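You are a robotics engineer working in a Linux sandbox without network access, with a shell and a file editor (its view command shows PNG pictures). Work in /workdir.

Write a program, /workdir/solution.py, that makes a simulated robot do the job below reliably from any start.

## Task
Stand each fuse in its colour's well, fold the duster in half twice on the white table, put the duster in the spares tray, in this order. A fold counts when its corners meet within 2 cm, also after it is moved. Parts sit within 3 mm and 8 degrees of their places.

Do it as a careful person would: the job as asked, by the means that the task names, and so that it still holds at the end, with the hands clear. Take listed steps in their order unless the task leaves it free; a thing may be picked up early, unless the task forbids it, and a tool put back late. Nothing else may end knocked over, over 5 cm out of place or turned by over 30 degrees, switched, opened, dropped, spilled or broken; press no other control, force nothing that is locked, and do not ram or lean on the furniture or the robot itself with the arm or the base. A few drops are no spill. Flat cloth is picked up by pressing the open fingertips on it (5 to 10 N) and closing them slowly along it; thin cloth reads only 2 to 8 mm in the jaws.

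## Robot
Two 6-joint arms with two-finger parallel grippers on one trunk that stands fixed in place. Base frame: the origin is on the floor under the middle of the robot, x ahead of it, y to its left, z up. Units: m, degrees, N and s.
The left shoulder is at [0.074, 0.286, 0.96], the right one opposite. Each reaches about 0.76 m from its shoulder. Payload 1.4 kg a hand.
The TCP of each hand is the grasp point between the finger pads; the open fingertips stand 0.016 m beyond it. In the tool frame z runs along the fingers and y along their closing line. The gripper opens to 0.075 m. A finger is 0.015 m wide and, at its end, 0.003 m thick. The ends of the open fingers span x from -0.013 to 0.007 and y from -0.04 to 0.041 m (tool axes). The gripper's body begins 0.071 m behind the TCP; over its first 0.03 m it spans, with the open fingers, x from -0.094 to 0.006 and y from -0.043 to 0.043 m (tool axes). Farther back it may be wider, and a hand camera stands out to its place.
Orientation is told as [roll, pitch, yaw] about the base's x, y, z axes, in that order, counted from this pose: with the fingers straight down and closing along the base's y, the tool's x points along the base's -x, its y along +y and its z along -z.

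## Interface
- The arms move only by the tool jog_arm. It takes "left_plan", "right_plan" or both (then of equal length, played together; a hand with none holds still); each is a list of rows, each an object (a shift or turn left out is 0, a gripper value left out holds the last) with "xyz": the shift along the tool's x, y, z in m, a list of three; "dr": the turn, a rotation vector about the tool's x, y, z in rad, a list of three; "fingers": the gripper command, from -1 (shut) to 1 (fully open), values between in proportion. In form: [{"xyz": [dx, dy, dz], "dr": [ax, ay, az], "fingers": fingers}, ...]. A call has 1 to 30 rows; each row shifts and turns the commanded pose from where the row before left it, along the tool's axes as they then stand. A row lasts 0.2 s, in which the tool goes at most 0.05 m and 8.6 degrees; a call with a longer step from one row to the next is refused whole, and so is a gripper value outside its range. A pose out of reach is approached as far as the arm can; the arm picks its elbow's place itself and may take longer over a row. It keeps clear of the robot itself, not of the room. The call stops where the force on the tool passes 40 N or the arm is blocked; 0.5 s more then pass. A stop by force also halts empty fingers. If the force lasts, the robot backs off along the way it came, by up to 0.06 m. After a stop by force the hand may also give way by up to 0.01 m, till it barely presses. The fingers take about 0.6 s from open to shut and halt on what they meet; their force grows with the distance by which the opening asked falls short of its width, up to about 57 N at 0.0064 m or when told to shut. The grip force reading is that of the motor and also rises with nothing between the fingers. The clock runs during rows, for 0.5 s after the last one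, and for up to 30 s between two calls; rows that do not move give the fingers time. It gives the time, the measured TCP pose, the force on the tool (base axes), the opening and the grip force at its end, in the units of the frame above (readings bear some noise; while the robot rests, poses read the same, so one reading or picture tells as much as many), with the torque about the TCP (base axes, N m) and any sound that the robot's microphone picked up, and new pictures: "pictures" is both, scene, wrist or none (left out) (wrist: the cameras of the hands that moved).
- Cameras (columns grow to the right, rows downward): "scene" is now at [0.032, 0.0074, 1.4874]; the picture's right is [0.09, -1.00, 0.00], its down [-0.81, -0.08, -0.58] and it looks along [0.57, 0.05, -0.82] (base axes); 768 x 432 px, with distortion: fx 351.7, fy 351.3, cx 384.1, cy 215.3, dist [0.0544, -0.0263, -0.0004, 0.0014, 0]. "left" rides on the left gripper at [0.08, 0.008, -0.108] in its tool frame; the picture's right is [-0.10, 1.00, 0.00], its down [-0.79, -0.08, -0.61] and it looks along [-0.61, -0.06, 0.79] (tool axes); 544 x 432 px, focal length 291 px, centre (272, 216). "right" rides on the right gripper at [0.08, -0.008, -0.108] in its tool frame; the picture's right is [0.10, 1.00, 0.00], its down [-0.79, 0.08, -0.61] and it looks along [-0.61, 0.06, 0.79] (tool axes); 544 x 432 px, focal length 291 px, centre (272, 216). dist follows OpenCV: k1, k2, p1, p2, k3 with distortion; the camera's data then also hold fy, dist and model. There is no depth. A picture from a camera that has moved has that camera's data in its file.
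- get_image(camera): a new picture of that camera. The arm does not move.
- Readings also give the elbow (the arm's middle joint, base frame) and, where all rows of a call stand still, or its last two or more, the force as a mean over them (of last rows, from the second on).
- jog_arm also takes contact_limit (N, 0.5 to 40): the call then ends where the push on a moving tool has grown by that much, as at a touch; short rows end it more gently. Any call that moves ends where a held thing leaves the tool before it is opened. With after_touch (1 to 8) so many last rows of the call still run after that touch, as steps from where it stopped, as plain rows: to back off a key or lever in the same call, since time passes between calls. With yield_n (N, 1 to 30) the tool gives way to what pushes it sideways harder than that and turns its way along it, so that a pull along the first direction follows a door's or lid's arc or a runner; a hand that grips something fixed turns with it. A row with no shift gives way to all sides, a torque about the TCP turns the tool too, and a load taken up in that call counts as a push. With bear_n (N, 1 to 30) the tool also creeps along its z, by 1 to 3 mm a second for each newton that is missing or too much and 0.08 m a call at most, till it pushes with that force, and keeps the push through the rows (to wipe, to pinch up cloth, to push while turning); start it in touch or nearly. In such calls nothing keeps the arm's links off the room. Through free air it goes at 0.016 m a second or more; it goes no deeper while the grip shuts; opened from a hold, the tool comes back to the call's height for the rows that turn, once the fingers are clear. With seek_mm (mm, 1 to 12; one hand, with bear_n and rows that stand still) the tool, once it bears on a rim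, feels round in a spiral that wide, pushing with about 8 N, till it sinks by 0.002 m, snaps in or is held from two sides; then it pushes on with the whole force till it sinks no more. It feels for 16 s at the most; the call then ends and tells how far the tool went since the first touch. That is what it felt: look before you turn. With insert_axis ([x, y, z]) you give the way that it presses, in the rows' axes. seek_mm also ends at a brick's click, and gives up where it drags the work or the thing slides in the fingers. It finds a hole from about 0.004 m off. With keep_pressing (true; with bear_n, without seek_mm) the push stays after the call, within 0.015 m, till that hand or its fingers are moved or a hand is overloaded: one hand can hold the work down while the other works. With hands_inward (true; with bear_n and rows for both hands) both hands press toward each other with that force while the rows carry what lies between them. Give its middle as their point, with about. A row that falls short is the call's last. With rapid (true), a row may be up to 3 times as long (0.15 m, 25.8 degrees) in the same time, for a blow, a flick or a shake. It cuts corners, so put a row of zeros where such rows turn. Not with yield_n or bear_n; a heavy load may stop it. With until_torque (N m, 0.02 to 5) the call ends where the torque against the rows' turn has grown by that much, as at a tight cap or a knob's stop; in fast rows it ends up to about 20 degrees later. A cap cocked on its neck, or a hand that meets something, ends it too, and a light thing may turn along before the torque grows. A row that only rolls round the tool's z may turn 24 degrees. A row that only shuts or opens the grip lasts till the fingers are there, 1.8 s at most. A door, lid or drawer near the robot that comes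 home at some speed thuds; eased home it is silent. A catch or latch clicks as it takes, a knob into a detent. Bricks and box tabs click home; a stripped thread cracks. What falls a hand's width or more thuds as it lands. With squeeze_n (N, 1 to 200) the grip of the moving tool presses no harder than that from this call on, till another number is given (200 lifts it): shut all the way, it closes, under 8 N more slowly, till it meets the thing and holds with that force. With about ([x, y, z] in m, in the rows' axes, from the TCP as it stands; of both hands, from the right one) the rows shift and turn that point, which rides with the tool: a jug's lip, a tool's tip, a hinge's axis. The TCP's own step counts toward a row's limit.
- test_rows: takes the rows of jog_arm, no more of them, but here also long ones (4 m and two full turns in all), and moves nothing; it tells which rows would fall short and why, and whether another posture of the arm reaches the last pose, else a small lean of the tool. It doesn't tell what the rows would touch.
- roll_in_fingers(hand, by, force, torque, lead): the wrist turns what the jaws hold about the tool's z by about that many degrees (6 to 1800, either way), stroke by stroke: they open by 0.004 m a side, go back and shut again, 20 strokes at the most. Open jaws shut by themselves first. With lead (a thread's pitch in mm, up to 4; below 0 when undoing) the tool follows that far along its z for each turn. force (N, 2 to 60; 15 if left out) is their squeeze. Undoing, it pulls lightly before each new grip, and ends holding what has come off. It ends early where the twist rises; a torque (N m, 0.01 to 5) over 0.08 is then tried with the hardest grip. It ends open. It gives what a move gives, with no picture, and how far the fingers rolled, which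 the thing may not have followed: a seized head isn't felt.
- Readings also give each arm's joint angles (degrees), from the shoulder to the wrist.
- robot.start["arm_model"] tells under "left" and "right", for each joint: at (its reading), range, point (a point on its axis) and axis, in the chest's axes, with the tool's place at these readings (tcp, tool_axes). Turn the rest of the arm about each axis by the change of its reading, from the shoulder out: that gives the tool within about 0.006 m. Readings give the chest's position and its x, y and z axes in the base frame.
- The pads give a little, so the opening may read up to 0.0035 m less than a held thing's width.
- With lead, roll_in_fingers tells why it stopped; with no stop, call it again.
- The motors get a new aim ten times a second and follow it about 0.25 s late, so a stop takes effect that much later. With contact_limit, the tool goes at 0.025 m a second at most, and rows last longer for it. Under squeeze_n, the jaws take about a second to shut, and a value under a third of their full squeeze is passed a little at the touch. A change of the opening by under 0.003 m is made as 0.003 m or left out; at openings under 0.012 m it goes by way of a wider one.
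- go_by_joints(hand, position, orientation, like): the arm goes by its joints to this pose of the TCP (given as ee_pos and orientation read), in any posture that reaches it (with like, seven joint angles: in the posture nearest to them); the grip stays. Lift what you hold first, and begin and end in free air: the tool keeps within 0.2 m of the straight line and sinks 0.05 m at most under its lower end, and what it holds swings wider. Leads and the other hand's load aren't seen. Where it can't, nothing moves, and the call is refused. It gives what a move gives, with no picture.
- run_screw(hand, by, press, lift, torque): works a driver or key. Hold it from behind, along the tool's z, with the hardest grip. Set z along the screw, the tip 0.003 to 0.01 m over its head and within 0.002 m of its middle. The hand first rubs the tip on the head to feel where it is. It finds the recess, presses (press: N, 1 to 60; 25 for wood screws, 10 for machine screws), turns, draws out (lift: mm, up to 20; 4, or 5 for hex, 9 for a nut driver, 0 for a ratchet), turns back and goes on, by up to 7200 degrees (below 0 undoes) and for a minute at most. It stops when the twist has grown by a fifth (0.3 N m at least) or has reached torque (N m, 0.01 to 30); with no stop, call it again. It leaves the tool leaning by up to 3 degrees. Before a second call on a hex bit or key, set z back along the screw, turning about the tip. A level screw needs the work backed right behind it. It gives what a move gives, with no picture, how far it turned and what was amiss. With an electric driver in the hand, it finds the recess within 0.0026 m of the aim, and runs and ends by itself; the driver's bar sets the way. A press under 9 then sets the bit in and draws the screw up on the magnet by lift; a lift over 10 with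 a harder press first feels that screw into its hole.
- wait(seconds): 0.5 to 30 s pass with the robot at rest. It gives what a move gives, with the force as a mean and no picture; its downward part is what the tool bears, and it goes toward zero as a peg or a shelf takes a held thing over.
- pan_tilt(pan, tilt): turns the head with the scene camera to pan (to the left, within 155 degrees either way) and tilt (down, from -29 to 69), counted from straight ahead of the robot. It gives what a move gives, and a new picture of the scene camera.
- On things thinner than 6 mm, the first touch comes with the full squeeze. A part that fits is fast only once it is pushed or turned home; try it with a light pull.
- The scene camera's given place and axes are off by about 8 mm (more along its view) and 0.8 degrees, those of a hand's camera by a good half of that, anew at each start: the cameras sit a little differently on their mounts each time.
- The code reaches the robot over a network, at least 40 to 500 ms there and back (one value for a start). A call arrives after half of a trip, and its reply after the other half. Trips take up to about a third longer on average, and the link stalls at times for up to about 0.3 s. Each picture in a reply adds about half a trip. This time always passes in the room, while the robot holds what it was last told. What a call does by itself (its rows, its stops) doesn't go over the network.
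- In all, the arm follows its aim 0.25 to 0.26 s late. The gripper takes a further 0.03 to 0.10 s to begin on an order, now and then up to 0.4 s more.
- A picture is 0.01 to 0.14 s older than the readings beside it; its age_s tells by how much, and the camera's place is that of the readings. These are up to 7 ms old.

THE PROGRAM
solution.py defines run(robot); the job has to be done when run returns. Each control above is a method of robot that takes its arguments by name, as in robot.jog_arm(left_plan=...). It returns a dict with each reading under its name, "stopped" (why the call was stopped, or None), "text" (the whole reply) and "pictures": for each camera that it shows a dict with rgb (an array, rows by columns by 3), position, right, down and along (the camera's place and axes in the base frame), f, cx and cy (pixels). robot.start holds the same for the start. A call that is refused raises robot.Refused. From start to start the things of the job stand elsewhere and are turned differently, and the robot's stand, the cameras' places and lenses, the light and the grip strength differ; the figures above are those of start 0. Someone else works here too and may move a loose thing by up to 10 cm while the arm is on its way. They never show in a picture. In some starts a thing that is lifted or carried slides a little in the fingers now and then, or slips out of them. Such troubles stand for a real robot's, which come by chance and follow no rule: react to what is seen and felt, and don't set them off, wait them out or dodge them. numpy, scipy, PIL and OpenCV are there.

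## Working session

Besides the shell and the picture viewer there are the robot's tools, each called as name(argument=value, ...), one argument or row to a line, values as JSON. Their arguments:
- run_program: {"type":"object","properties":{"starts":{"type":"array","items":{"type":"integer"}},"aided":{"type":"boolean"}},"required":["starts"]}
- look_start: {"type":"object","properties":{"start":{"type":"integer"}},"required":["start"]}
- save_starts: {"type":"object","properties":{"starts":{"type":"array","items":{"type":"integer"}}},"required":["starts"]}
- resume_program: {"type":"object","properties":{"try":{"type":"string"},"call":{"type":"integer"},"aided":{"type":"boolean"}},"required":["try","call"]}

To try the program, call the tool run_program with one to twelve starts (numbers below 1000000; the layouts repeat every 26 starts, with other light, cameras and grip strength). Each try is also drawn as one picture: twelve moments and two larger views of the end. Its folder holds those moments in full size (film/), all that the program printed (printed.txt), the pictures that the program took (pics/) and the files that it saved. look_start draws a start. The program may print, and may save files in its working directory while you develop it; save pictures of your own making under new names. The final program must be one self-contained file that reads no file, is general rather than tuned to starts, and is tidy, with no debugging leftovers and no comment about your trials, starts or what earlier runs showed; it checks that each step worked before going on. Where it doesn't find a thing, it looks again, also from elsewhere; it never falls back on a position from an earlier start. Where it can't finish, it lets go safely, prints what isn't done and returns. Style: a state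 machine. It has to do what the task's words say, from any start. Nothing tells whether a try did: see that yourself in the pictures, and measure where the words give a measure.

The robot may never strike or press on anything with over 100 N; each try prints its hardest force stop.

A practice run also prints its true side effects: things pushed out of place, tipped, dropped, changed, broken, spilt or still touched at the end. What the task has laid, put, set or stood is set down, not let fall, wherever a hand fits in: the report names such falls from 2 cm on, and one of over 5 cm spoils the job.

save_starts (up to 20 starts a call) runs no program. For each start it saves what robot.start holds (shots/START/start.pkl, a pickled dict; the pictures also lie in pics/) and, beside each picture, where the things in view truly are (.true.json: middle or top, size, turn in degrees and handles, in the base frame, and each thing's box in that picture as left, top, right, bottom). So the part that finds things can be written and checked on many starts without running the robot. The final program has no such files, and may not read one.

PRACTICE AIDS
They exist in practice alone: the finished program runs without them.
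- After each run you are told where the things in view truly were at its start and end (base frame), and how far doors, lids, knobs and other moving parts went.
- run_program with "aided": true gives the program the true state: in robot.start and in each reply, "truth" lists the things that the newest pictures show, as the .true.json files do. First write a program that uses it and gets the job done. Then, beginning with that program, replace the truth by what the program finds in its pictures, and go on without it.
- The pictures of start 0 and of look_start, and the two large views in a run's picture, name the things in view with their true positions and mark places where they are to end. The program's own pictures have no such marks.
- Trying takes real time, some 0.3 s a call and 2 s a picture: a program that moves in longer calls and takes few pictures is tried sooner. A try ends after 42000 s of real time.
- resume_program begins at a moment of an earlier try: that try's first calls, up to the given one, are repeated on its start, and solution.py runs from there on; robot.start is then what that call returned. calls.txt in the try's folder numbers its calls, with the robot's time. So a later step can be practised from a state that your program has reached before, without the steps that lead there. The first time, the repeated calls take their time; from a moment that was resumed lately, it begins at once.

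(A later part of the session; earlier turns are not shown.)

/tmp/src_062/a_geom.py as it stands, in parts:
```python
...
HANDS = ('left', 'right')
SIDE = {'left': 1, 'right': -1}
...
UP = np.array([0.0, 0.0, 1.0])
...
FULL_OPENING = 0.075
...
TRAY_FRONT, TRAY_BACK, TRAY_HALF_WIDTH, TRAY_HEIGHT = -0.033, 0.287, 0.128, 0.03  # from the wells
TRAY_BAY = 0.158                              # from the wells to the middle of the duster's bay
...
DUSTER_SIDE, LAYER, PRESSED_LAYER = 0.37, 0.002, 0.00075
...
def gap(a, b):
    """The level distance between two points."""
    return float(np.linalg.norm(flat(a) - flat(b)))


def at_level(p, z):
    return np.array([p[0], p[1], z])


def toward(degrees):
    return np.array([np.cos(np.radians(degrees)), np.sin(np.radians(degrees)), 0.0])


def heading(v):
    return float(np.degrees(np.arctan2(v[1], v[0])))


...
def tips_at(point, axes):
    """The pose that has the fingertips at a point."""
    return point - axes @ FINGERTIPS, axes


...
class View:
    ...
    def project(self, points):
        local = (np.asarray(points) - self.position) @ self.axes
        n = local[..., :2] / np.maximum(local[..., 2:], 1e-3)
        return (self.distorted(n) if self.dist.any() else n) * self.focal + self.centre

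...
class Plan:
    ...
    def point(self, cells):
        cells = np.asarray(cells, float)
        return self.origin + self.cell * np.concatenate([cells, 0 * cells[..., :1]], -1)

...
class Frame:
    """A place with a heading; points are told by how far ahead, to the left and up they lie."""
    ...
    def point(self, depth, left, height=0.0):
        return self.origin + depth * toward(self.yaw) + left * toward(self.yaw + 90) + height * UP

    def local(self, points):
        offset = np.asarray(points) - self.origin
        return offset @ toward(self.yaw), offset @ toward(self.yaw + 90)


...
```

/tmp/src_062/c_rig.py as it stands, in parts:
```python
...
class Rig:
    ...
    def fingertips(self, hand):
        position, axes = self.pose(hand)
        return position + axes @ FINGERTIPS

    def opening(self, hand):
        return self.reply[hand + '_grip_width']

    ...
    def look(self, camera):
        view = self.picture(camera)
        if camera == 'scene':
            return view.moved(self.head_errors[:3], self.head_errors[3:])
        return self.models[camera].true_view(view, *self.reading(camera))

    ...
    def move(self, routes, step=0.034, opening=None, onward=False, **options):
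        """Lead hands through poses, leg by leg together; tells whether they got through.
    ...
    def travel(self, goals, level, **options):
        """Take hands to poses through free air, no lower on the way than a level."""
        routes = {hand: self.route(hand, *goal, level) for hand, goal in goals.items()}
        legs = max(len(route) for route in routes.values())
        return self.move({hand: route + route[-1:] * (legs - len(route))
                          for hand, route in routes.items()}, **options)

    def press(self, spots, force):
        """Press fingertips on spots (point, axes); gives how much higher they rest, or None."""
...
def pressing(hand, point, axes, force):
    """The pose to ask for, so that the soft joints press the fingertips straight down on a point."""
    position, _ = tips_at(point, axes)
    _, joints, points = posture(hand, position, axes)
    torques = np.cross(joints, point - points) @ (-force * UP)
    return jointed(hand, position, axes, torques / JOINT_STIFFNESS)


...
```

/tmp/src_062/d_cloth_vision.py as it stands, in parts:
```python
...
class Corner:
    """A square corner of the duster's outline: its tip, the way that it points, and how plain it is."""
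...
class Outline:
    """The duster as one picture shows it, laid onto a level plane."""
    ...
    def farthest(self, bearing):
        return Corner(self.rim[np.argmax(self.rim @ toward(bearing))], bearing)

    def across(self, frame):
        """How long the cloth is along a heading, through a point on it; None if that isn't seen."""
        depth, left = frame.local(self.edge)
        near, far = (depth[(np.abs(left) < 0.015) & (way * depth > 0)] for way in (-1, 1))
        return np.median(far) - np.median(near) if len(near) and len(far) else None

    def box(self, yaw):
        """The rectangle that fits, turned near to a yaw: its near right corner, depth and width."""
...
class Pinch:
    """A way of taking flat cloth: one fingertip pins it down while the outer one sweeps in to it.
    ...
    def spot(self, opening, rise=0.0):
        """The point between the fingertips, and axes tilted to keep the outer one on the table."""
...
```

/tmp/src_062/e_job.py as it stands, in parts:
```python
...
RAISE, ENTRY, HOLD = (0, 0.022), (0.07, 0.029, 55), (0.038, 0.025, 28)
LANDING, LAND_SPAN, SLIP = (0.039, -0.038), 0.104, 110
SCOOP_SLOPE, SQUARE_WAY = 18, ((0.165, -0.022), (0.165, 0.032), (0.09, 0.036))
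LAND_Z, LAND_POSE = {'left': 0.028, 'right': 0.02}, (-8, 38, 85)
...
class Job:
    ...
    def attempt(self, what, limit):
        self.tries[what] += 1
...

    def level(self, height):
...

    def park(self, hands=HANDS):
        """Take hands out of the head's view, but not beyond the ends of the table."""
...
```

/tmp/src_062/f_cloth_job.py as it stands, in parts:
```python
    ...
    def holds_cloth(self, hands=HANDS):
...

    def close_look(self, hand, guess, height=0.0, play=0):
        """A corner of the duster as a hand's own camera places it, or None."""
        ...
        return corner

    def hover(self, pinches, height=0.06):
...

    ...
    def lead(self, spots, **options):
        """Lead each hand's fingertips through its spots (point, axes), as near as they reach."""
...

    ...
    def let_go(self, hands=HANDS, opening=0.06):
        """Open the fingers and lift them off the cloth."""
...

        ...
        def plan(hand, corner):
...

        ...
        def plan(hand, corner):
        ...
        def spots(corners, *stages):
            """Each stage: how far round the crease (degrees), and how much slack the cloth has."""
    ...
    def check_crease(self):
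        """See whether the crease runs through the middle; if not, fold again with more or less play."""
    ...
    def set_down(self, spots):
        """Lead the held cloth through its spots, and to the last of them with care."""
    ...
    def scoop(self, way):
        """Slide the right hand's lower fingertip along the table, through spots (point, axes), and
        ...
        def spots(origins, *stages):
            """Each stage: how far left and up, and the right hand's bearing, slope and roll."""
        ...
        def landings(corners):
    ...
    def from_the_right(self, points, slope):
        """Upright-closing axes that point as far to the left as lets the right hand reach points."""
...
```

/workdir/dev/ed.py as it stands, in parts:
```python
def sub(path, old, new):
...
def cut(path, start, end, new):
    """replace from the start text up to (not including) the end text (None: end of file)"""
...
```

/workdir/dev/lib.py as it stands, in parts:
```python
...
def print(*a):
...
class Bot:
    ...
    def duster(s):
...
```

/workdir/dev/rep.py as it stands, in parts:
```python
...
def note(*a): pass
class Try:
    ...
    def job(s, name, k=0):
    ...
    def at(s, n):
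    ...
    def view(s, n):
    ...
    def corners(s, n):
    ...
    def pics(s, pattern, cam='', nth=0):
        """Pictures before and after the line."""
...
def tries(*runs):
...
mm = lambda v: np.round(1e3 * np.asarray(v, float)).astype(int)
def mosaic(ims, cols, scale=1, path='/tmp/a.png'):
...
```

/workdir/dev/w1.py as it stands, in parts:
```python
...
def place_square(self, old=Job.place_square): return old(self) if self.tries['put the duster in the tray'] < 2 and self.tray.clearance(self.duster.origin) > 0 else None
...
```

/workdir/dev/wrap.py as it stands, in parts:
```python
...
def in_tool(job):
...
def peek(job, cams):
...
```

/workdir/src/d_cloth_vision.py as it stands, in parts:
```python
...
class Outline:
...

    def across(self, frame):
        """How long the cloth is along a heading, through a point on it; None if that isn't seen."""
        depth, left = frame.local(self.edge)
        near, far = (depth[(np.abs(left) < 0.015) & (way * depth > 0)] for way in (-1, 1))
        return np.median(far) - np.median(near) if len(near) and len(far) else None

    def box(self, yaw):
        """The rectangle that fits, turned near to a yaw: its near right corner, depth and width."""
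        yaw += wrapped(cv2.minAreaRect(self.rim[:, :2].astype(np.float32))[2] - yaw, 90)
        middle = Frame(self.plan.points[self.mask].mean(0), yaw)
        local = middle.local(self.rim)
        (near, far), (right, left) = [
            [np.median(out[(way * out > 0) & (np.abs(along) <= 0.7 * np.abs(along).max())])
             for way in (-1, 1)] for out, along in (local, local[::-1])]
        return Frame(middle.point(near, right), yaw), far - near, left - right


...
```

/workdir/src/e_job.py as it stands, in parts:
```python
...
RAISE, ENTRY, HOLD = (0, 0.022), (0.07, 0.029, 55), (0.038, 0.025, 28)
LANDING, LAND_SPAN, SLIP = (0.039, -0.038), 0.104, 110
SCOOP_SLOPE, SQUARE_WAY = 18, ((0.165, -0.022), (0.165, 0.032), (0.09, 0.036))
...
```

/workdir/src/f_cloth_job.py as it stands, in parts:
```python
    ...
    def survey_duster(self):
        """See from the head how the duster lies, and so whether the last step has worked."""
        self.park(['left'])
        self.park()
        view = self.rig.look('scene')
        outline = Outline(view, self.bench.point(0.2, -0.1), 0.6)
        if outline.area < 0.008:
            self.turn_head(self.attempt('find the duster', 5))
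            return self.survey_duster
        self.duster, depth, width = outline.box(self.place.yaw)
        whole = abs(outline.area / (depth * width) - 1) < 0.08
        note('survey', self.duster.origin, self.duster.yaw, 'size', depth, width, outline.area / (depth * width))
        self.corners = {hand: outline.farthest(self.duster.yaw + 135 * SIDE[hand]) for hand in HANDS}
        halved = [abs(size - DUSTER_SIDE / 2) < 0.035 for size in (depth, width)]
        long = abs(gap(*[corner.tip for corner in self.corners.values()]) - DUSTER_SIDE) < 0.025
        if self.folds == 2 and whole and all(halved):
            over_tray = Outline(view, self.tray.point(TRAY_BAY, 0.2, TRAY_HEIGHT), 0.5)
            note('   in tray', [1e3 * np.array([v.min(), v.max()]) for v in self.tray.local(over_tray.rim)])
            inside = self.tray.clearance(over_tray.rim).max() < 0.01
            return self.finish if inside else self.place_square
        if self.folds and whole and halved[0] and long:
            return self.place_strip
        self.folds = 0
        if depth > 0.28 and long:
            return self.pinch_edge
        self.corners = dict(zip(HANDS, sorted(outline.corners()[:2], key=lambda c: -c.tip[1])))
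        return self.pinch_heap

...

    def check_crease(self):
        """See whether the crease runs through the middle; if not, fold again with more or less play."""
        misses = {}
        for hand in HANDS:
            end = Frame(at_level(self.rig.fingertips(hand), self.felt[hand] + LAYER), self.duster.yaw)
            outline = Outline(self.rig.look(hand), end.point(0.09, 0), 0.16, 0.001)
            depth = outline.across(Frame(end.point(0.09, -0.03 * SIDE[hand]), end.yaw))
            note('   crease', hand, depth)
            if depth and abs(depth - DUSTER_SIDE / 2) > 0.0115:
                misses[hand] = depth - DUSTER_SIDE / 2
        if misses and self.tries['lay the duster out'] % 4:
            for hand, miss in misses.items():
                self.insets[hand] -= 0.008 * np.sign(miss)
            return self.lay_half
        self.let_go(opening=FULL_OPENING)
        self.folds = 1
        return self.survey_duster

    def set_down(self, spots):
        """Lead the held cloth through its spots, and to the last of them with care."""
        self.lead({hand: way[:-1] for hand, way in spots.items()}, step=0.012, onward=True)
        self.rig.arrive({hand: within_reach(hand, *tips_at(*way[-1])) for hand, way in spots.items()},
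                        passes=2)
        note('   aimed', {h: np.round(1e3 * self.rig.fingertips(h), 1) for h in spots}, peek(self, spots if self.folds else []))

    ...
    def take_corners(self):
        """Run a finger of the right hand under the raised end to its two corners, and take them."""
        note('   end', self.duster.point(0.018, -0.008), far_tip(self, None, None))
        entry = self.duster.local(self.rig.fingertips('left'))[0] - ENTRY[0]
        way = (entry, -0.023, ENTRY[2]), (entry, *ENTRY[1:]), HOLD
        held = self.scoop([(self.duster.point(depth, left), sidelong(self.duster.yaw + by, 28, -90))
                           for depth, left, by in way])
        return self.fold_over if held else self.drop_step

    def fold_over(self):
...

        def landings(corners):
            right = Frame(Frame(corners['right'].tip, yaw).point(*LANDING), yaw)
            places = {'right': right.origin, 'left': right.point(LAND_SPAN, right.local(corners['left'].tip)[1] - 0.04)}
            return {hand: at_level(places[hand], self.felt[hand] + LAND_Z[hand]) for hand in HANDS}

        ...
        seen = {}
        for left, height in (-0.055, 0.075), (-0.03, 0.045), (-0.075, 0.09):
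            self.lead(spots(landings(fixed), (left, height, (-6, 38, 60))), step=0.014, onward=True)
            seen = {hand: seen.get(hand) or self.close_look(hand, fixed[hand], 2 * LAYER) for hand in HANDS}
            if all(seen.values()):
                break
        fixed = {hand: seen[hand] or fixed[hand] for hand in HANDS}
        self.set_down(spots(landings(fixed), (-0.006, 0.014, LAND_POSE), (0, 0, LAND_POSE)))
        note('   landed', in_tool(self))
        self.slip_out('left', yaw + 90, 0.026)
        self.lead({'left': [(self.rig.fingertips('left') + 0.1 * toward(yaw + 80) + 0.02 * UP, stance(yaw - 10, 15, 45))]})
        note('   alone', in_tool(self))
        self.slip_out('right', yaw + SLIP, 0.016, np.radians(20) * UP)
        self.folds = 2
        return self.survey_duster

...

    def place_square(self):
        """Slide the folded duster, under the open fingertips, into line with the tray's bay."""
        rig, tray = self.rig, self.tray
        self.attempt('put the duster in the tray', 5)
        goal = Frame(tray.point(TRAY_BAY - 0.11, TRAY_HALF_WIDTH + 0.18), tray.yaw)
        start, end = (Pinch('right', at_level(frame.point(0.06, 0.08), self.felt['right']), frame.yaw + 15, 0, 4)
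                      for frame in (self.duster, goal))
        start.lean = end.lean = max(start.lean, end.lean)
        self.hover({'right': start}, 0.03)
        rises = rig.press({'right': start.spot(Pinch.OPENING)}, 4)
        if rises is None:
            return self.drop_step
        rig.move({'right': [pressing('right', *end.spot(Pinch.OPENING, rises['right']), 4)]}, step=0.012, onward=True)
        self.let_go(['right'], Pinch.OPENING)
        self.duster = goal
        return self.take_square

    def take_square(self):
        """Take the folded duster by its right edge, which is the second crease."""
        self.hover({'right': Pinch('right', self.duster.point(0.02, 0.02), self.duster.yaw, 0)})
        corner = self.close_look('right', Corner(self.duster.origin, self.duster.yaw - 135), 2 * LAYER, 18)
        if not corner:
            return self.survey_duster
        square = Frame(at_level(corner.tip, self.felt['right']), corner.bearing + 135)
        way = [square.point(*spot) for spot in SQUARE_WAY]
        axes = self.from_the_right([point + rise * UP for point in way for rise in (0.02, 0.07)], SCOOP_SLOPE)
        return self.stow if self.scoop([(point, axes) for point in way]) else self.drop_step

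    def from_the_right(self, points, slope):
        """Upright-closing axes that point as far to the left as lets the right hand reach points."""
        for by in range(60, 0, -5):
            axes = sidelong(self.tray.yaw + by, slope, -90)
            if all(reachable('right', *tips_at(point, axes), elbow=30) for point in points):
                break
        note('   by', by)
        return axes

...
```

View /tmp/a.png

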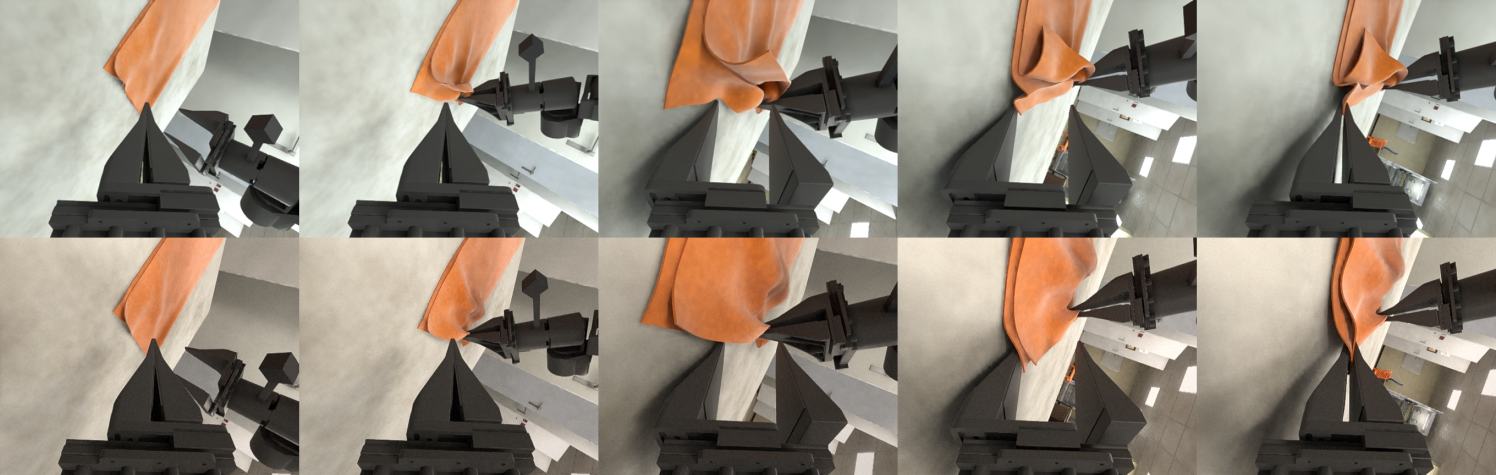

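```bash
cd /workdir && cat > /tmp/q.py <<'E'
exec(open('/workdir/dev/rep.py').read())
M=np.array([toward(15),toward(105),UP]); ims=[]
for T in tries(50,51,52,53,62):
    S={r[1]:int(r[0]) for r in T.states[::-1]}
    if 'take_corners' not in S: continue
    n=S['take_corners']; c=T.corners(n); o=[T.run,T.start,'L',round(1e3*T.at(n).opening('left'),1),mm(M@(c[1]-c[2]))]
    if 'fold_over' in S:
        n=S['fold_over']; c=T.corners(n); o+=['R',round(1e3*T.at(n).opening('right'),1),mm(M@(c[1]-c[2]))]
        a=T.pics('fold_over','scene')[1]
        if a: c=T.corners(a[0]); r=T.at(a[0]); o+=[round(1e3*r.opening('left'),1),round(1e3*r.opening('right'),1),mm(M@(c[1]-c[2]))]
        if T.run==62 and T.start in (373,369,375,376,382):
            for k in (T.pics('fold_over','scene')[0][-1],a[0]):
                v=T.view(k); x,y=v.project(T.job('fold_over').place.point(0.09,0.06 if k!=a[0] else -0.08)).astype(int); ims.append(v.rgb[y-70:y+70,x-75:x+75])
    print(*o)
mosaic(ims[::2]+ims[1::2],5,2)
E
python /tmp/q.py
```

```text
50 157 L 6.0 [ 2 11  7] R 2.0 [-8  9 32] 5.9 2.0 [ 8  6 11]
50 159 L 6.1 [0 9 6] R 2.0 [-7 12 29] 4.6 2.1 [ 7  5 14]
50 161 L 3.6 [21 16  5] R 2.5 [18  9 -7] 3.4 2.5 [18 -3 -8]
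50 186 L 6.5 [ 1 11  5] R 2.4 [ 5 25 34] 6.1 2.2 [15 28  3]
50 191 L 4.8 [-3  7  5]
50 219 L 4.7 [5 8 6] R 2.5 [ 8 -2 16] 4.3 2.5 [10  6 14]
50 220 L 6.9 [2 8 6] R 2.5 [ 1  2 18] 6.7 2.4 [ 2 13 12]
51 235 L 4.5 [ 5 11 11] R 2.5 [6 7 5] 4.3 2.5 [ 6 12 -6]
51 238 L 4.8 [ 2 14  9] R 2.2 [ 6 11  2] 4.8 2.2 [  4   7 -10]
51 240 L 8.4 [ 8 11  8] R 2.4 [10 11  3] 8.4 2.4 [ 9  7 -8]
51 263 L 4.4 [ 3 11  8] R 2.4 [ 6 10  7] 4.4 2.4 [ 5  6 -6]
51 269 L 6.9 [ 1 13  8] R 2.6 [ 4 12  3] 6.6 2.6 [ 4  8 -9]
51 271 L 4.6 [ 6 10  8] R 2.9 [ 9 12  8] 4.5 2.7 [ 5  5 -3]
51 291 L 6.5 [4 6 8] R 2.7 [4 4 0] 6.1 2.7 [ 3  1 -4]
51 298 L 2.8 [20  7 11] R 2.5 [15  2 -5] 2.8 2.5 [15  1 -3]
51 300 L 4.0 [9 4 4] R 1.8 [ 4 16 33] 4.0 1.8 [-94  16 128]
52 313 L 6.6 [ 2 13 11] R 2.6 [ 4  7 -3] 6.1 2.6 [ 4  3 -8]
52 315 L 6.7 [ 1 13  8] R 2.6 [ 1 11 -2] 6.3 2.6 [  1   4 -12]
52 316 L 6.7 [ 0  9 10] R 2.4 [5 5 6] 6.2 2.4 [ 5  8 -3]
52 317 L 4.2 [ 7 12 10] R 2.5 [ 9  7 -4] 4.2 2.5 [ 7  1 -8]
52 318 L 3.8 [13 10 11] R 2.4 [12  4 -5] 3.8 2.4 [12  1 -8]
52 320 L 6.8 [ 3 12  9] R 2.7 [ 2  9 -3] 6.5 2.7 [ 2  4 -9]
52 321 L 4.2 [ 7  7 11] R 2.6 [ 8  3 -1] 3.9 2.6 [ 6  3 -4]
52 323 L 6.4 [ 1 14 11] R 2.6 [3 7 1] 6.1 2.6 [ 1  4 -8]
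52 324 L 3.4 [ 5 12 21] R 2.3 [14  2  7] 3.2 2.3 [11  1 -1]
52 326 L 3.4 [6 8 9] R 2.6 [ 12 -17   6] 3.2 2.4 [12 -1 13]
52 330 L 3.3 [18  9  9] R 2.5 [14  3 -6] 3.2 2.5 [14  1 -7]
52 331 L 3.0 [25 16  8] R 2.4 [ 25   7 -11] 3.0 2.4 [ 25  -3 -13]
53 339 L 5.7 [-9  5  9] R 2.7 [-7  4  6] 3.8 2.7 [-10   4  -2]
53 341 L 6.2 [0 9 9] R 2.4 [ 0  7 -1] 5.9 2.6 [ 0  3 -7]
53 342 L 6.6 [ 6 14 12] R 2.5 [ 7  7 -1] 6.2 2.5 [ 6  2 -5]
53 343 L 4.0 [ 6  8 10] R 2.5 [ 5  5 -1] 4.0 2.5 [ 3  1 -5]
53 344 L 4.3 [-5  2 10] R 2.5 [-5  2  5] 4.0 2.5 [-6  4 -1]
53 346 L 6.7 [ 2 12 11] R 2.7 [ 3  7 -2] 6.5 2.7 [ 3  4 -8]
53 347 L 5.9 [ 2 11 10] R 2.6 [ 0  9 -1] 4.4 2.6 [ -1   3 -10]
53 349 L 4.7 [ 4 12  9] R 2.3 [6 8 2] 4.7 2.3 [ 7 11 -6]
53 350 L 6.8 [ 5 12  6] R 2.2 [6 6 0] 6.5 2.2 [ 4  3 -5]
53 352 L 6.0 [5 7 9] R 2.4 [ 4  1 -1] 6.0 2.4 [ 6  2 -3]
53 356 L 6.4 [17 14 21] R 2.6 [18  3 -7] 6.1 2.6 [18  1 -9]
53 357 L 4.0 [ 7 10 14] R 2.5 [ 6  5 -3] 4.0 2.5 [ 7  1 -7]
62 365 L 6.4 [ 3  7 10] R 2.5 [ 2  5 -1] 6.2 2.5 [ 2  1 -5]
62 367 L 4.3 [ 5  8 10] R 2.6 [ 4  5 -1] 4.3 2.6 [ 5  3 -7]
62 368 L 6.3 [ 7 10 10] R 2.7 [ 6  6 -1] 6.0 2.7 [ 4  3 -6]
62 369 L 4.5 [-1 13  3] R 2.7 [ 1 10 -1] 4.5 2.4 [ -1   3 -12]
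62 370 L 6.1 [7 5 9] R 2.5 [ 5  2 -2] 6.0 2.5 [ 3  1 -5]
62 372 L 10.1 [9 7 5] R 2.5 [ 9  4 -3] 10.2 2.5 [ 9  2 -6]
62 373 L 3.8 [-7 33 44] R 1.8 [ 17  73 -13] 3.8 1.8 [  90   86 -117]
62 375 L 4.2 [-12   3   9] R 2.6 [-11   3   7] 3.9 2.6 [-14   4  -2]
62 376 L 4.6 [ 5  9 10] R 2.6 [ 5  6 -2] 4.5 2.6 [ 5  3 -6]
62 378 L 6.1 [4 6 8] R 2.5 [4 3 1] 4.3 2.5 [ 4  3 -4]
62 382 L 4.4 [ 5  6 11] R 2.5 [6 2 0] 4.1 2.5 [ 4  3 -2]
62 383 L 4.0 [ 7  6 10] R 2.6 [ 5  5 -1] 4.0 2.6 [ 4  2 -7]
```

View /tmp/a.png

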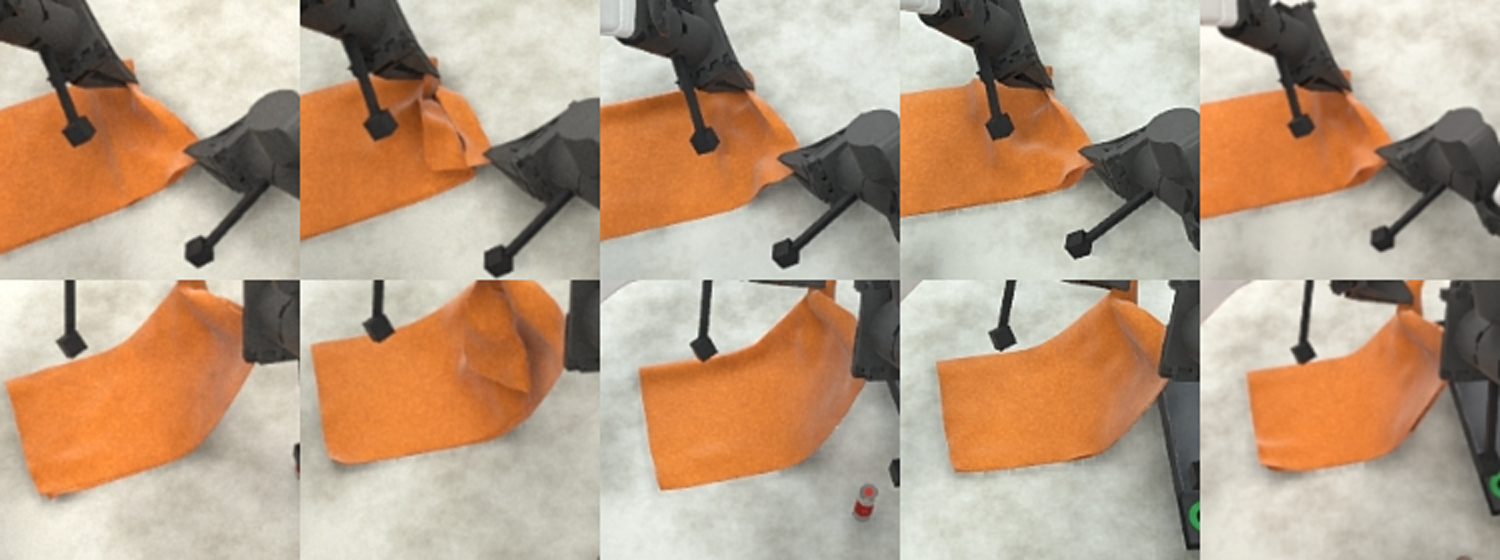

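```bash
cd /workdir && cat > dev/f5.py <<'E'
"""offsets (top half - bottom half, in the tray's axes) and spread along the carry"""
exec(open('/workdir/dev/rep.py').read())
for T in tries(*sys.argv[1:]):
    S={r[1]:int(r[0]) for r in T.states[::-1]}
    if 'take_square' not in S: continue
    tray=T.job('take_square').tray; M=np.array([toward(tray.yaw),toward(tray.yaw+90)])
    def f(n):
        c=T.corners(n)
        if c is None: return '-'
        return f"{mm(M@(c[1]+c[2]-c[0]-c[3])/2)}{round(1e3*max(np.linalg.norm(a-b) for a in c for b in c))}".replace('[ ','[')
    o=[T.start]+([f(S['place_square'])] if 'place_square' in S else [])+['placed',f(S['take_square']+2)]
    if 'stow' in S:
        n=S['stow']; sc=T.pics('t=.* stow','scene')[1]
        o+=['bit',round(1e3*T.at(n).opening('right'),1),f(n),'moved',mm(M@(T.corners(n)[3]-T.corners(S['take_square']+2)[3])),'drawn',f(sc[0]),round(1e3*T.at(sc[0]).opening('right'),1),'end',f(max(T.log))]
        c=T.corners(max(T.log)); o+=['at',mm(tray.local(c[3])),'z',mm(c[:,2]-.74)]
    print(*o)
E
python dev/f5.py 53 62
```

```text
339 [-11  -2]23 placed [-12  -1]23 bit 5.3 [-12  -2]23 moved [-1  0] drawn [-13  -2]22 4.9 end [-13  -1]21 at [93 97] z [ 5  6 15  5]
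341 [3 -1]7 placed [3 -1]7
342 [-12  -1]18 placed [-11   1]18 bit 5.9 [-12   1]18 moved [0 2] drawn [-13  -2]18 5.9 end [-13  -3]19 at [76 85] z [ 6  5 14  5]
343 [-12  23]31 placed [-8 26]32
344 [-16 -12]40 placed [-20 -11]42 bit 5.3 [-20 -10]41 moved [0 2] drawn [-20 -14]46 5.3 end [-21 -14]47 at [77 63] z [5 6 9 5]
346 [-1  1]9 placed [-1  2]10 bit 6.3 [-1  2]10 moved [0 0] drawn [-2  3]8 6.3 end [-2  3]9 at [73 86] z [ 6  8 13  5]
347 [-7 19]24 placed [1 20]24 bit 2.2 [0 21]24 moved [-8 21] drawn [-5 -2]12 1.9 end [-5  1]10 at [ 91 119] z [ 7  8 12  6]
349 [-14 -32]37 placed [-19 -30]38 bit 2.0 [-17 -31]37 moved [-9 15] drawn [-20  -1]23 2.0 end [-19  -4]21 at [138 128] z [7 5 5 5]
350 [-10  35]37 placed [-3 37]38 bit 6.2 [-2 36]38 moved [-1  0] drawn [-2 37]40 6.2 end [-3 40]43 at [77 41] z [6 5 7 5]
352 [-2  7]12 placed [-2  8]13 bit 2.4 [-2  8]14 moved [-10  22] drawn [3 -1]18 2.4 end [4 0]23 at [ 84 107] z [10 25 28  5]
356 [7 11]22 placed [9 9]22 bit 4.2 [9 9]22 moved [0 1] drawn [7 1]18 4.2 end [7 2]19 at [73 66] z [ 8  8 15  5]
357 [2 19]23 placed [6 18]22 bit 2.7 [6 18]23 moved [-3 22] drawn [9 5]21 2.7 end [9 7]13 at [ 63 103] z [7 7 9 5]
365 [4 5]10 placed [4 5]11 bit 3.8 [4 5]11 moved [-3 15] drawn [-1  3]8 3.8 end [0 3]8 at [56 74] z [ 7  8 13  5]
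367 [-2 24]26 placed [5 31]34 bit 13.5 [8 31]34 moved [-12  27] drawn [11 29]35 2.6 end [10 28]34 at [74 81] z [7 5 8 5]
368 [1 10]16 placed [3 10]16 bit 6.6 [4 9]16 moved [-3 15] drawn [5 1]15 6.3 end [4 4]13 at [74 95] z [ 7  6 17  5]
369 [9 5]25 placed [10  1]24 bit 3.6 [9 4]24 moved [-5  1] drawn [4 9]14 3.6 end [4 10]14 at [62 74] z [7 6 9 5]
370 [7 -7]12 placed [5 -8]12
372 [9 6]17 placed [11  4]16 bit 4.2 [10  6]17 moved [-8  3] drawn [9 4]14 4.2 end [9 5]14 at [69 93] z [ 9  9 12  5]
373 [105  -3]208 placed [98 -34]209 bit 2.8 [89 -53]208 moved [-11  42] drawn [82 -64]204 2.6 end [86 -67]208 at [ 89 112] z [15  6  6 13]
375 [-13  -4]37 placed [-14  -2]37 bit 11.2 [-15  -2]38 moved [-3  6] drawn [-10   4]42 11.2 end [-11  15]36 at [115  86] z [ 5  5 10  5]
376 [3 19]21 placed [11 20]24 bit 3.0 [17 18]26 moved [-10  36] drawn [17 12]30 3.0 end [15 17]27 at [71 78] z [7 5 9 5]
378 [-3  4]11 placed [-2  4]10 bit 13.0 [-2  4]10 moved [-2  7] drawn [-1 12]16 13.0 end [-1 13]15 at [72 71] z [ 6  5 12  5]
382 [8 28]34 placed [16 24]34 bit 6.0 [18 23]34 moved [-5 16] drawn [17  8]30 5.7 end [18 16]28 at [68 80] z [12  5 16 11]
383 [9 -4]18 placed [7 -7]19 bit 3.6 [7 -6]17 moved [-1  7] drawn [8 -1]29 3.6 end [9 9]15 at [74 90] z [7 6 9 5]
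```

```bash
cd /workdir && cat > dev/f1.py <<'E'
"""fold 1: true offsets against what was measured"""
exec(open('/workdir/dev/rep.py').read())
for T in tries(*sys.argv[1:]):
    if 'check_crease' not in T.trace: print(T.start,'-',[r[1] for r in T.states][-3:]); continue
    n=T.pics('t=.* check_crease','scene',-1)[1]
    k=[i for i,r in enumerate(T.states) if r[1]=='check_crease'][-1]; n=[x for x in n if x>int(T.states[k+1][0])][0]
    j=T.job('check_crease',-1); M=np.array([toward(j.duster.yaw),toward(j.duster.yaw+90),UP]); c=T.corners(n)
    cr=[round(1e3*float(x)) if x!='None' else 0 for x in re.findall(r'crease \w+ (\S+)',T.trace)]
    o=Outline(T.view(n),j.bench.point(0.1,0),0.4); F=Frame(o.plan.points[o.mask].mean(0),o.box(10)[0].yaw)
    print(T.start,'L',mm(M@(c[0]-c[3])),'R',mm(M@(c[1]-c[2])),'crease',cr,'taut',re.findall(r'taut (\d+)',T.trace),'after',[mm(o.across(Frame(F.point(0,l),F.yaw))).item() for l in (.15,0,-.15)])
E
python dev/f1.py 62
```

```text
365 L [ 7  0 23] R [ 1  7 10] crease [191, 200, 186, 182] taut ['334', '335'] after [190, 191, 190]
367 L [ 0  4 11] R [ 8  9 12] crease [177, 182] taut ['330'] after [186, 189, 188]
368 L [-5  3  4] R [ 6  5 11] crease [191, 187] taut ['337'] after [200, 192, 194]
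369 L [12  8 25] R [-1 15  6] crease [177, 180] taut ['342'] after [184, 188, 188]
370 L [-4  7 19] R [ 7  3 10] crease [178, 185] taut ['349'] after [180, 185, 184]
372 L [ 4  8 16] R [9 2 4] crease [180, 196] taut ['344', '344', '345'] after [184, 189, 191]
373 L [-2  5  6] R [4 6 9] crease [180, 183] taut ['342'] after [189, 191, 191]
375 L [-25  -1   4] R [-12   3   8] crease [176, 192] taut ['324'] after [194, 191, 194]
376 L [ 1 -1 18] R [ 6  7 12] crease [178, 191] taut ['338'] after [185, 186, 186]
378 L [-1  4 16] R [ 5  6 13] crease [176, 186] taut ['342'] after [186, 189, 190]
382 L [ 0  8 10] R [6 2 8] crease [175, 183] taut ['347'] after [183, 190, 190]
383 L [-3  2  4] R [ 9  5 11] crease [178, 186] taut ['335'] after [187, 189, 190]
```

```bash
cd /workdir/dev && cat ed.py && cat > /tmp/e.py <<'E'
from ed import *
cut('d','    def across(self, frame):','    def box(self, yaw):','''    def border(self, point, bearing):
        """Where the cloth ends, going from a point on it along a bearing; None if that isn't seen."""
        way = Frame(point, bearing)
        depth, left = way.local(self.edge)
        ahead = depth[(np.abs(left) < 0.015) & (depth > 0)]
        return way.point(np.median(ahead), 0) if len(ahead) else None

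    def across(self, point, bearing):
        """How long the cloth is along a bearing, through a point on it; None if that isn't seen."""
        ends = [self.border(point, bearing + by) for by in (0, 180)]
        return None if any(end is None for end in ends) else gap(*ends)

    def left_end(self, yaw):
        """The near left corner of a strip that is turned near to a yaw, as its edges place it."""
        tip = Frame(self.farthest(yaw + 135).tip, yaw)
        points = [self.border(tip.point(depth, left), yaw + by) for depth, left, by in (
            (0.045, -0.04, 90), (0.15, -0.04, 90), (0.04, -0.11, 180), (0.04, -0.03, 180))]
        if any(point is None for point in points):
            return tip
        yaw = (heading(points[1] - points[0]) + heading(points[3] - points[2]) - 90) / 2
        end = Frame((points[0] + points[1]) / 2, yaw)
        return Frame(end.point(end.local(points[3])[0], 0), yaw)

''')
cut('f','    def check_crease(self):','    def set_down(self','''    def check_crease(self):
        """See whether the crease runs through the middle; if not, fold again with more or less play."""
        yaw, misses = self.duster.yaw, {}
        points = {hand: Frame(at_level(self.rig.fingertips(hand), self.felt[hand] + LAYER), yaw).point(0.09, -0.03 * side)
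                  for hand, side in SIDE.items()}
        for hand, point in points.items():
            depth = Outline(self.rig.look(hand), point, 0.16, 0.001).across(point, yaw)
            note('   crease', hand, depth)
            if depth and abs(depth - DUSTER_SIDE / 2) > 0.0115:
                misses[hand] = depth - DUSTER_SIDE / 2
        point = at_level(0.8 * points['left'] + 0.2 * points['right'], self.level(LAYER))
        depth = Outline(self.rig.look('scene'), point, 0.2).across(point, yaw)
        note('   crease', 'scene', depth)
        if depth and depth < DUSTER_SIDE / 2 - 0.003:
            misses['left'] = depth - DUSTER_SIDE / 2
        if misses and self.tries['lay the duster out'] % 4:
            for hand, miss in misses.items():
                self.insets[hand] -= 0.008 * np.sign(miss)
            return self.lay_half
        self.let_go(opening=FULL_OPENING)
        self.folds = 1
        return self.survey_duster

''')
sub('f',"return self.fold_over if held else self.drop_step","return self.fold_over if held and self.rig.opening('right') > TWO_LAYERS else self.drop_step")
cut('f','        def landings(corners):',"        note('   landed'",'''        def landings():
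            return {'right': at_level(end.point(*LANDING), self.felt['right'] + LAND_Z['right']),
                    'left': at_level(end.point(LANDING[0] + LAND_SPAN, LAND_LEFT), self.felt['left'] + LAND_Z['left'])}

        yaw = self.place.yaw
        grips = {hand: at_level(self.rig.fingertips(hand), self.felt[hand]) for hand in HANDS}
        self.lead(spots(grips, (-0.02, 0.05, (HOLD[2], 32, -75)), (-0.145, 0.085, (15, 35, -45)),
                        (-0.195, 0.13, (5, 35, -20)), (-0.225, 0.15, (0, 35, -10))), step=0.014, onward=True)
        outline = Outline(self.rig.look('scene'), self.place.point(0.1, 0, 0.003), 0.25)
        if outline.area < 0.012 or not self.holds_cloth():
            return self.drop_step
        end = outline.left_end(yaw)
        yaw = end.yaw
        note('   stack', end.origin, yaw, end.local(self.rig.fingertips('right')), in_tool(self))
        end = Frame(end.point(np.clip(end.local(self.rig.fingertips('right'))[0] - LANDING[0], -0.014, -0.002), 0), yaw)
        self.lead(spots(landings(), (-0.12, 0.12, (-4, 38, 30)), (-0.055, 0.075, (-6, 38, 60))), step=0.014, onward=True)
        point = at_level(end.point(0.04, -0.04), self.felt['right'] + 2 * LAYER)
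        near = Outline(self.rig.look('right'), point, 0.12, 0.001).border(point, yaw + 180)
        note('   near', None if near is None else end.local(near), peek(self, ['scene']))
        if near is not None:
            end = Frame(end.point(np.clip(end.local(near)[0], -0.015, 0.015), 0), yaw)
        self.set_down(spots(landings(), (-0.03, 0.045, (-6, 38, 60)), (-0.006, 0.014, LAND_POSE), (0, 0, LAND_POSE)))
''')
cut('f','    def place_square(self):','    def from_the_right','''    def place_square(self):
        """Slide the folded duster into line with the bay, under the left fingertips, which stay on it."""
        rig, tray = self.rig, self.tray
        self.attempt('put the duster in the tray', 5)
        goal = Frame(tray.point(TRAY_BAY - 0.11, TRAY_HALF_WIDTH + 0.18), tray.yaw)
        start, end = (Pinch('left', at_level(frame.point(*SQUARE_PIN), self.felt['left']), frame.yaw - 30, 0, 4)
                      for frame in (self.duster, goal))
        start.lean = end.lean = max(start.lean, end.lean) + 4
        self.hover({'left': start}, 0.03)
        rises = rig.press({'left': start.spot(Pinch.OPENING)}, 4)
        if rises is None:
            return self.drop_step
        rig.move({'left': [pressing('left', *end.spot(Pinch.OPENING, rises['left']), 4)]}, step=0.012, onward=True)
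        self.duster = goal
        return self.take_square

    def take_square(self):
        """Take the folded duster by its right edge, which is the second crease."""
        lookout = self.duster.point(-0.005, -0.025, 0.07)
        self.rig.travel({'right': tips_at(lookout, self.from_the_right([lookout], 35))}, self.level(0.12), opening=0)
        corner = self.close_look('right', Corner(self.duster.origin, self.duster.yaw - 135), 3 * LAYER, 6)
        if not corner:
            return self.drop_step
        square = Frame(at_level(corner.tip, self.felt['right']), (corner.bearing + 135 + self.duster.yaw) / 2)
        way = [square.point(*spot) for spot in SQUARE_WAY]
        axes = self.from_the_right([point + rise * UP for point in way for rise in (0.02, 0.07)], SCOOP_SLOPE)
        if not self.scoop([(point, axes) for point in way]):
            return self.drop_step
        self.let_go(['left'], Pinch.OPENING)
        self.park(['left'])
        return self.stow

''')
sub('e',"LANDING, LAND_SPAN, SLIP = (0.039, -0.038), 0.104, 110","LANDING, LAND_SPAN, LAND_LEFT, SLIP = (0.037, -0.035), 0.104, -0.046, 110\nTWO_LAYERS, SQUARE_PIN = 0.00205, (0.075, 0.115)")
E
python /tmp/e.py 2>&1 || PYTHONPATH=. python /tmp/e.py; cd ..; sed -i 's/^TABLE = .*/TABLE = [dict(), dict(SQUARE_WAY=((0.092, -0.022), (0.092, 0.036)))]/' dev/w1.py; python dev/build.py extra=w1 && V=0 python dev/mock.py 3 c | tail -5; tail -25 /tmp/mock/trace.txt | cut -c1-200
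```

```text
def sub(path, old, new):
    path = path if '/' in path else __import__('glob').glob(f'/workdir/src/{path}_*.py')[0]
    s = open(path).read(); assert s.count(old) == 1, (path, old[:60], s.count(old)); open(path, 'w').write(s.replace(old, new))
def cut(path, start, end, new):
    """replace from the start text up to (not including) the end text (None: end of file)"""
    path = path if '/' in path else __import__('glob').glob(f'/workdir/src/{path}_*.py')[0]
    s = open(path).read(); assert s.count(start) == 1, (start, s.count(start)); i = s.index(start); j = len(s) if end is None else s.index(end, i + 1)
    open(path, 'w').write(s[:i] + new + s[j:])
Traceback (most recent call last):
  File "/tmp/e.py", line 1, in <module>
    from ed import *
ModuleNotFoundError: No module named 'ed'
1861 lines
The job is done.
time 6.476266860961914
   by 60
   arrive {right: [0.3589 -0.5294 0.0354]} ([-0 0 0.1])
   pressed {right: ([-1.3 -1.5 -5.9], 0)}
   pressed {right: ([-1.3 -1.5 -11.8], 0)}
   pressed {right: ([-1.4 -1.5 -17.6], 0)}
  #190 pic right
   slid [-2 -2 -6] 
  #192 pic right
   slid [-1 -2 -7] 
  #195 pic right
   closed {right: (4, 0)}  rel tips [[-94 -22 -1] [87 -56 -1]]
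#198 t=361 stow
   by 60
  #201 pic scene
   last (0.1585, -0.03514) (0.1728, -0.045) 0.3445
   arrive {right: [-0.027 -0.5644 -0.1526]} ([-0 -0 0])
  #204 pic right
   aimed {right: [562.8 -351.7 767.8]} 
  #207 pic right
   released 
#207 t=374 survey_duster
  #209 pic scene
survey [0.4596 -0.4029 0.7409] 4.899 size 0.184 0.1792 1.017
   in tray ([47.5431 226.666], [-71.6224 103.059])
#209 t=376 finish
```

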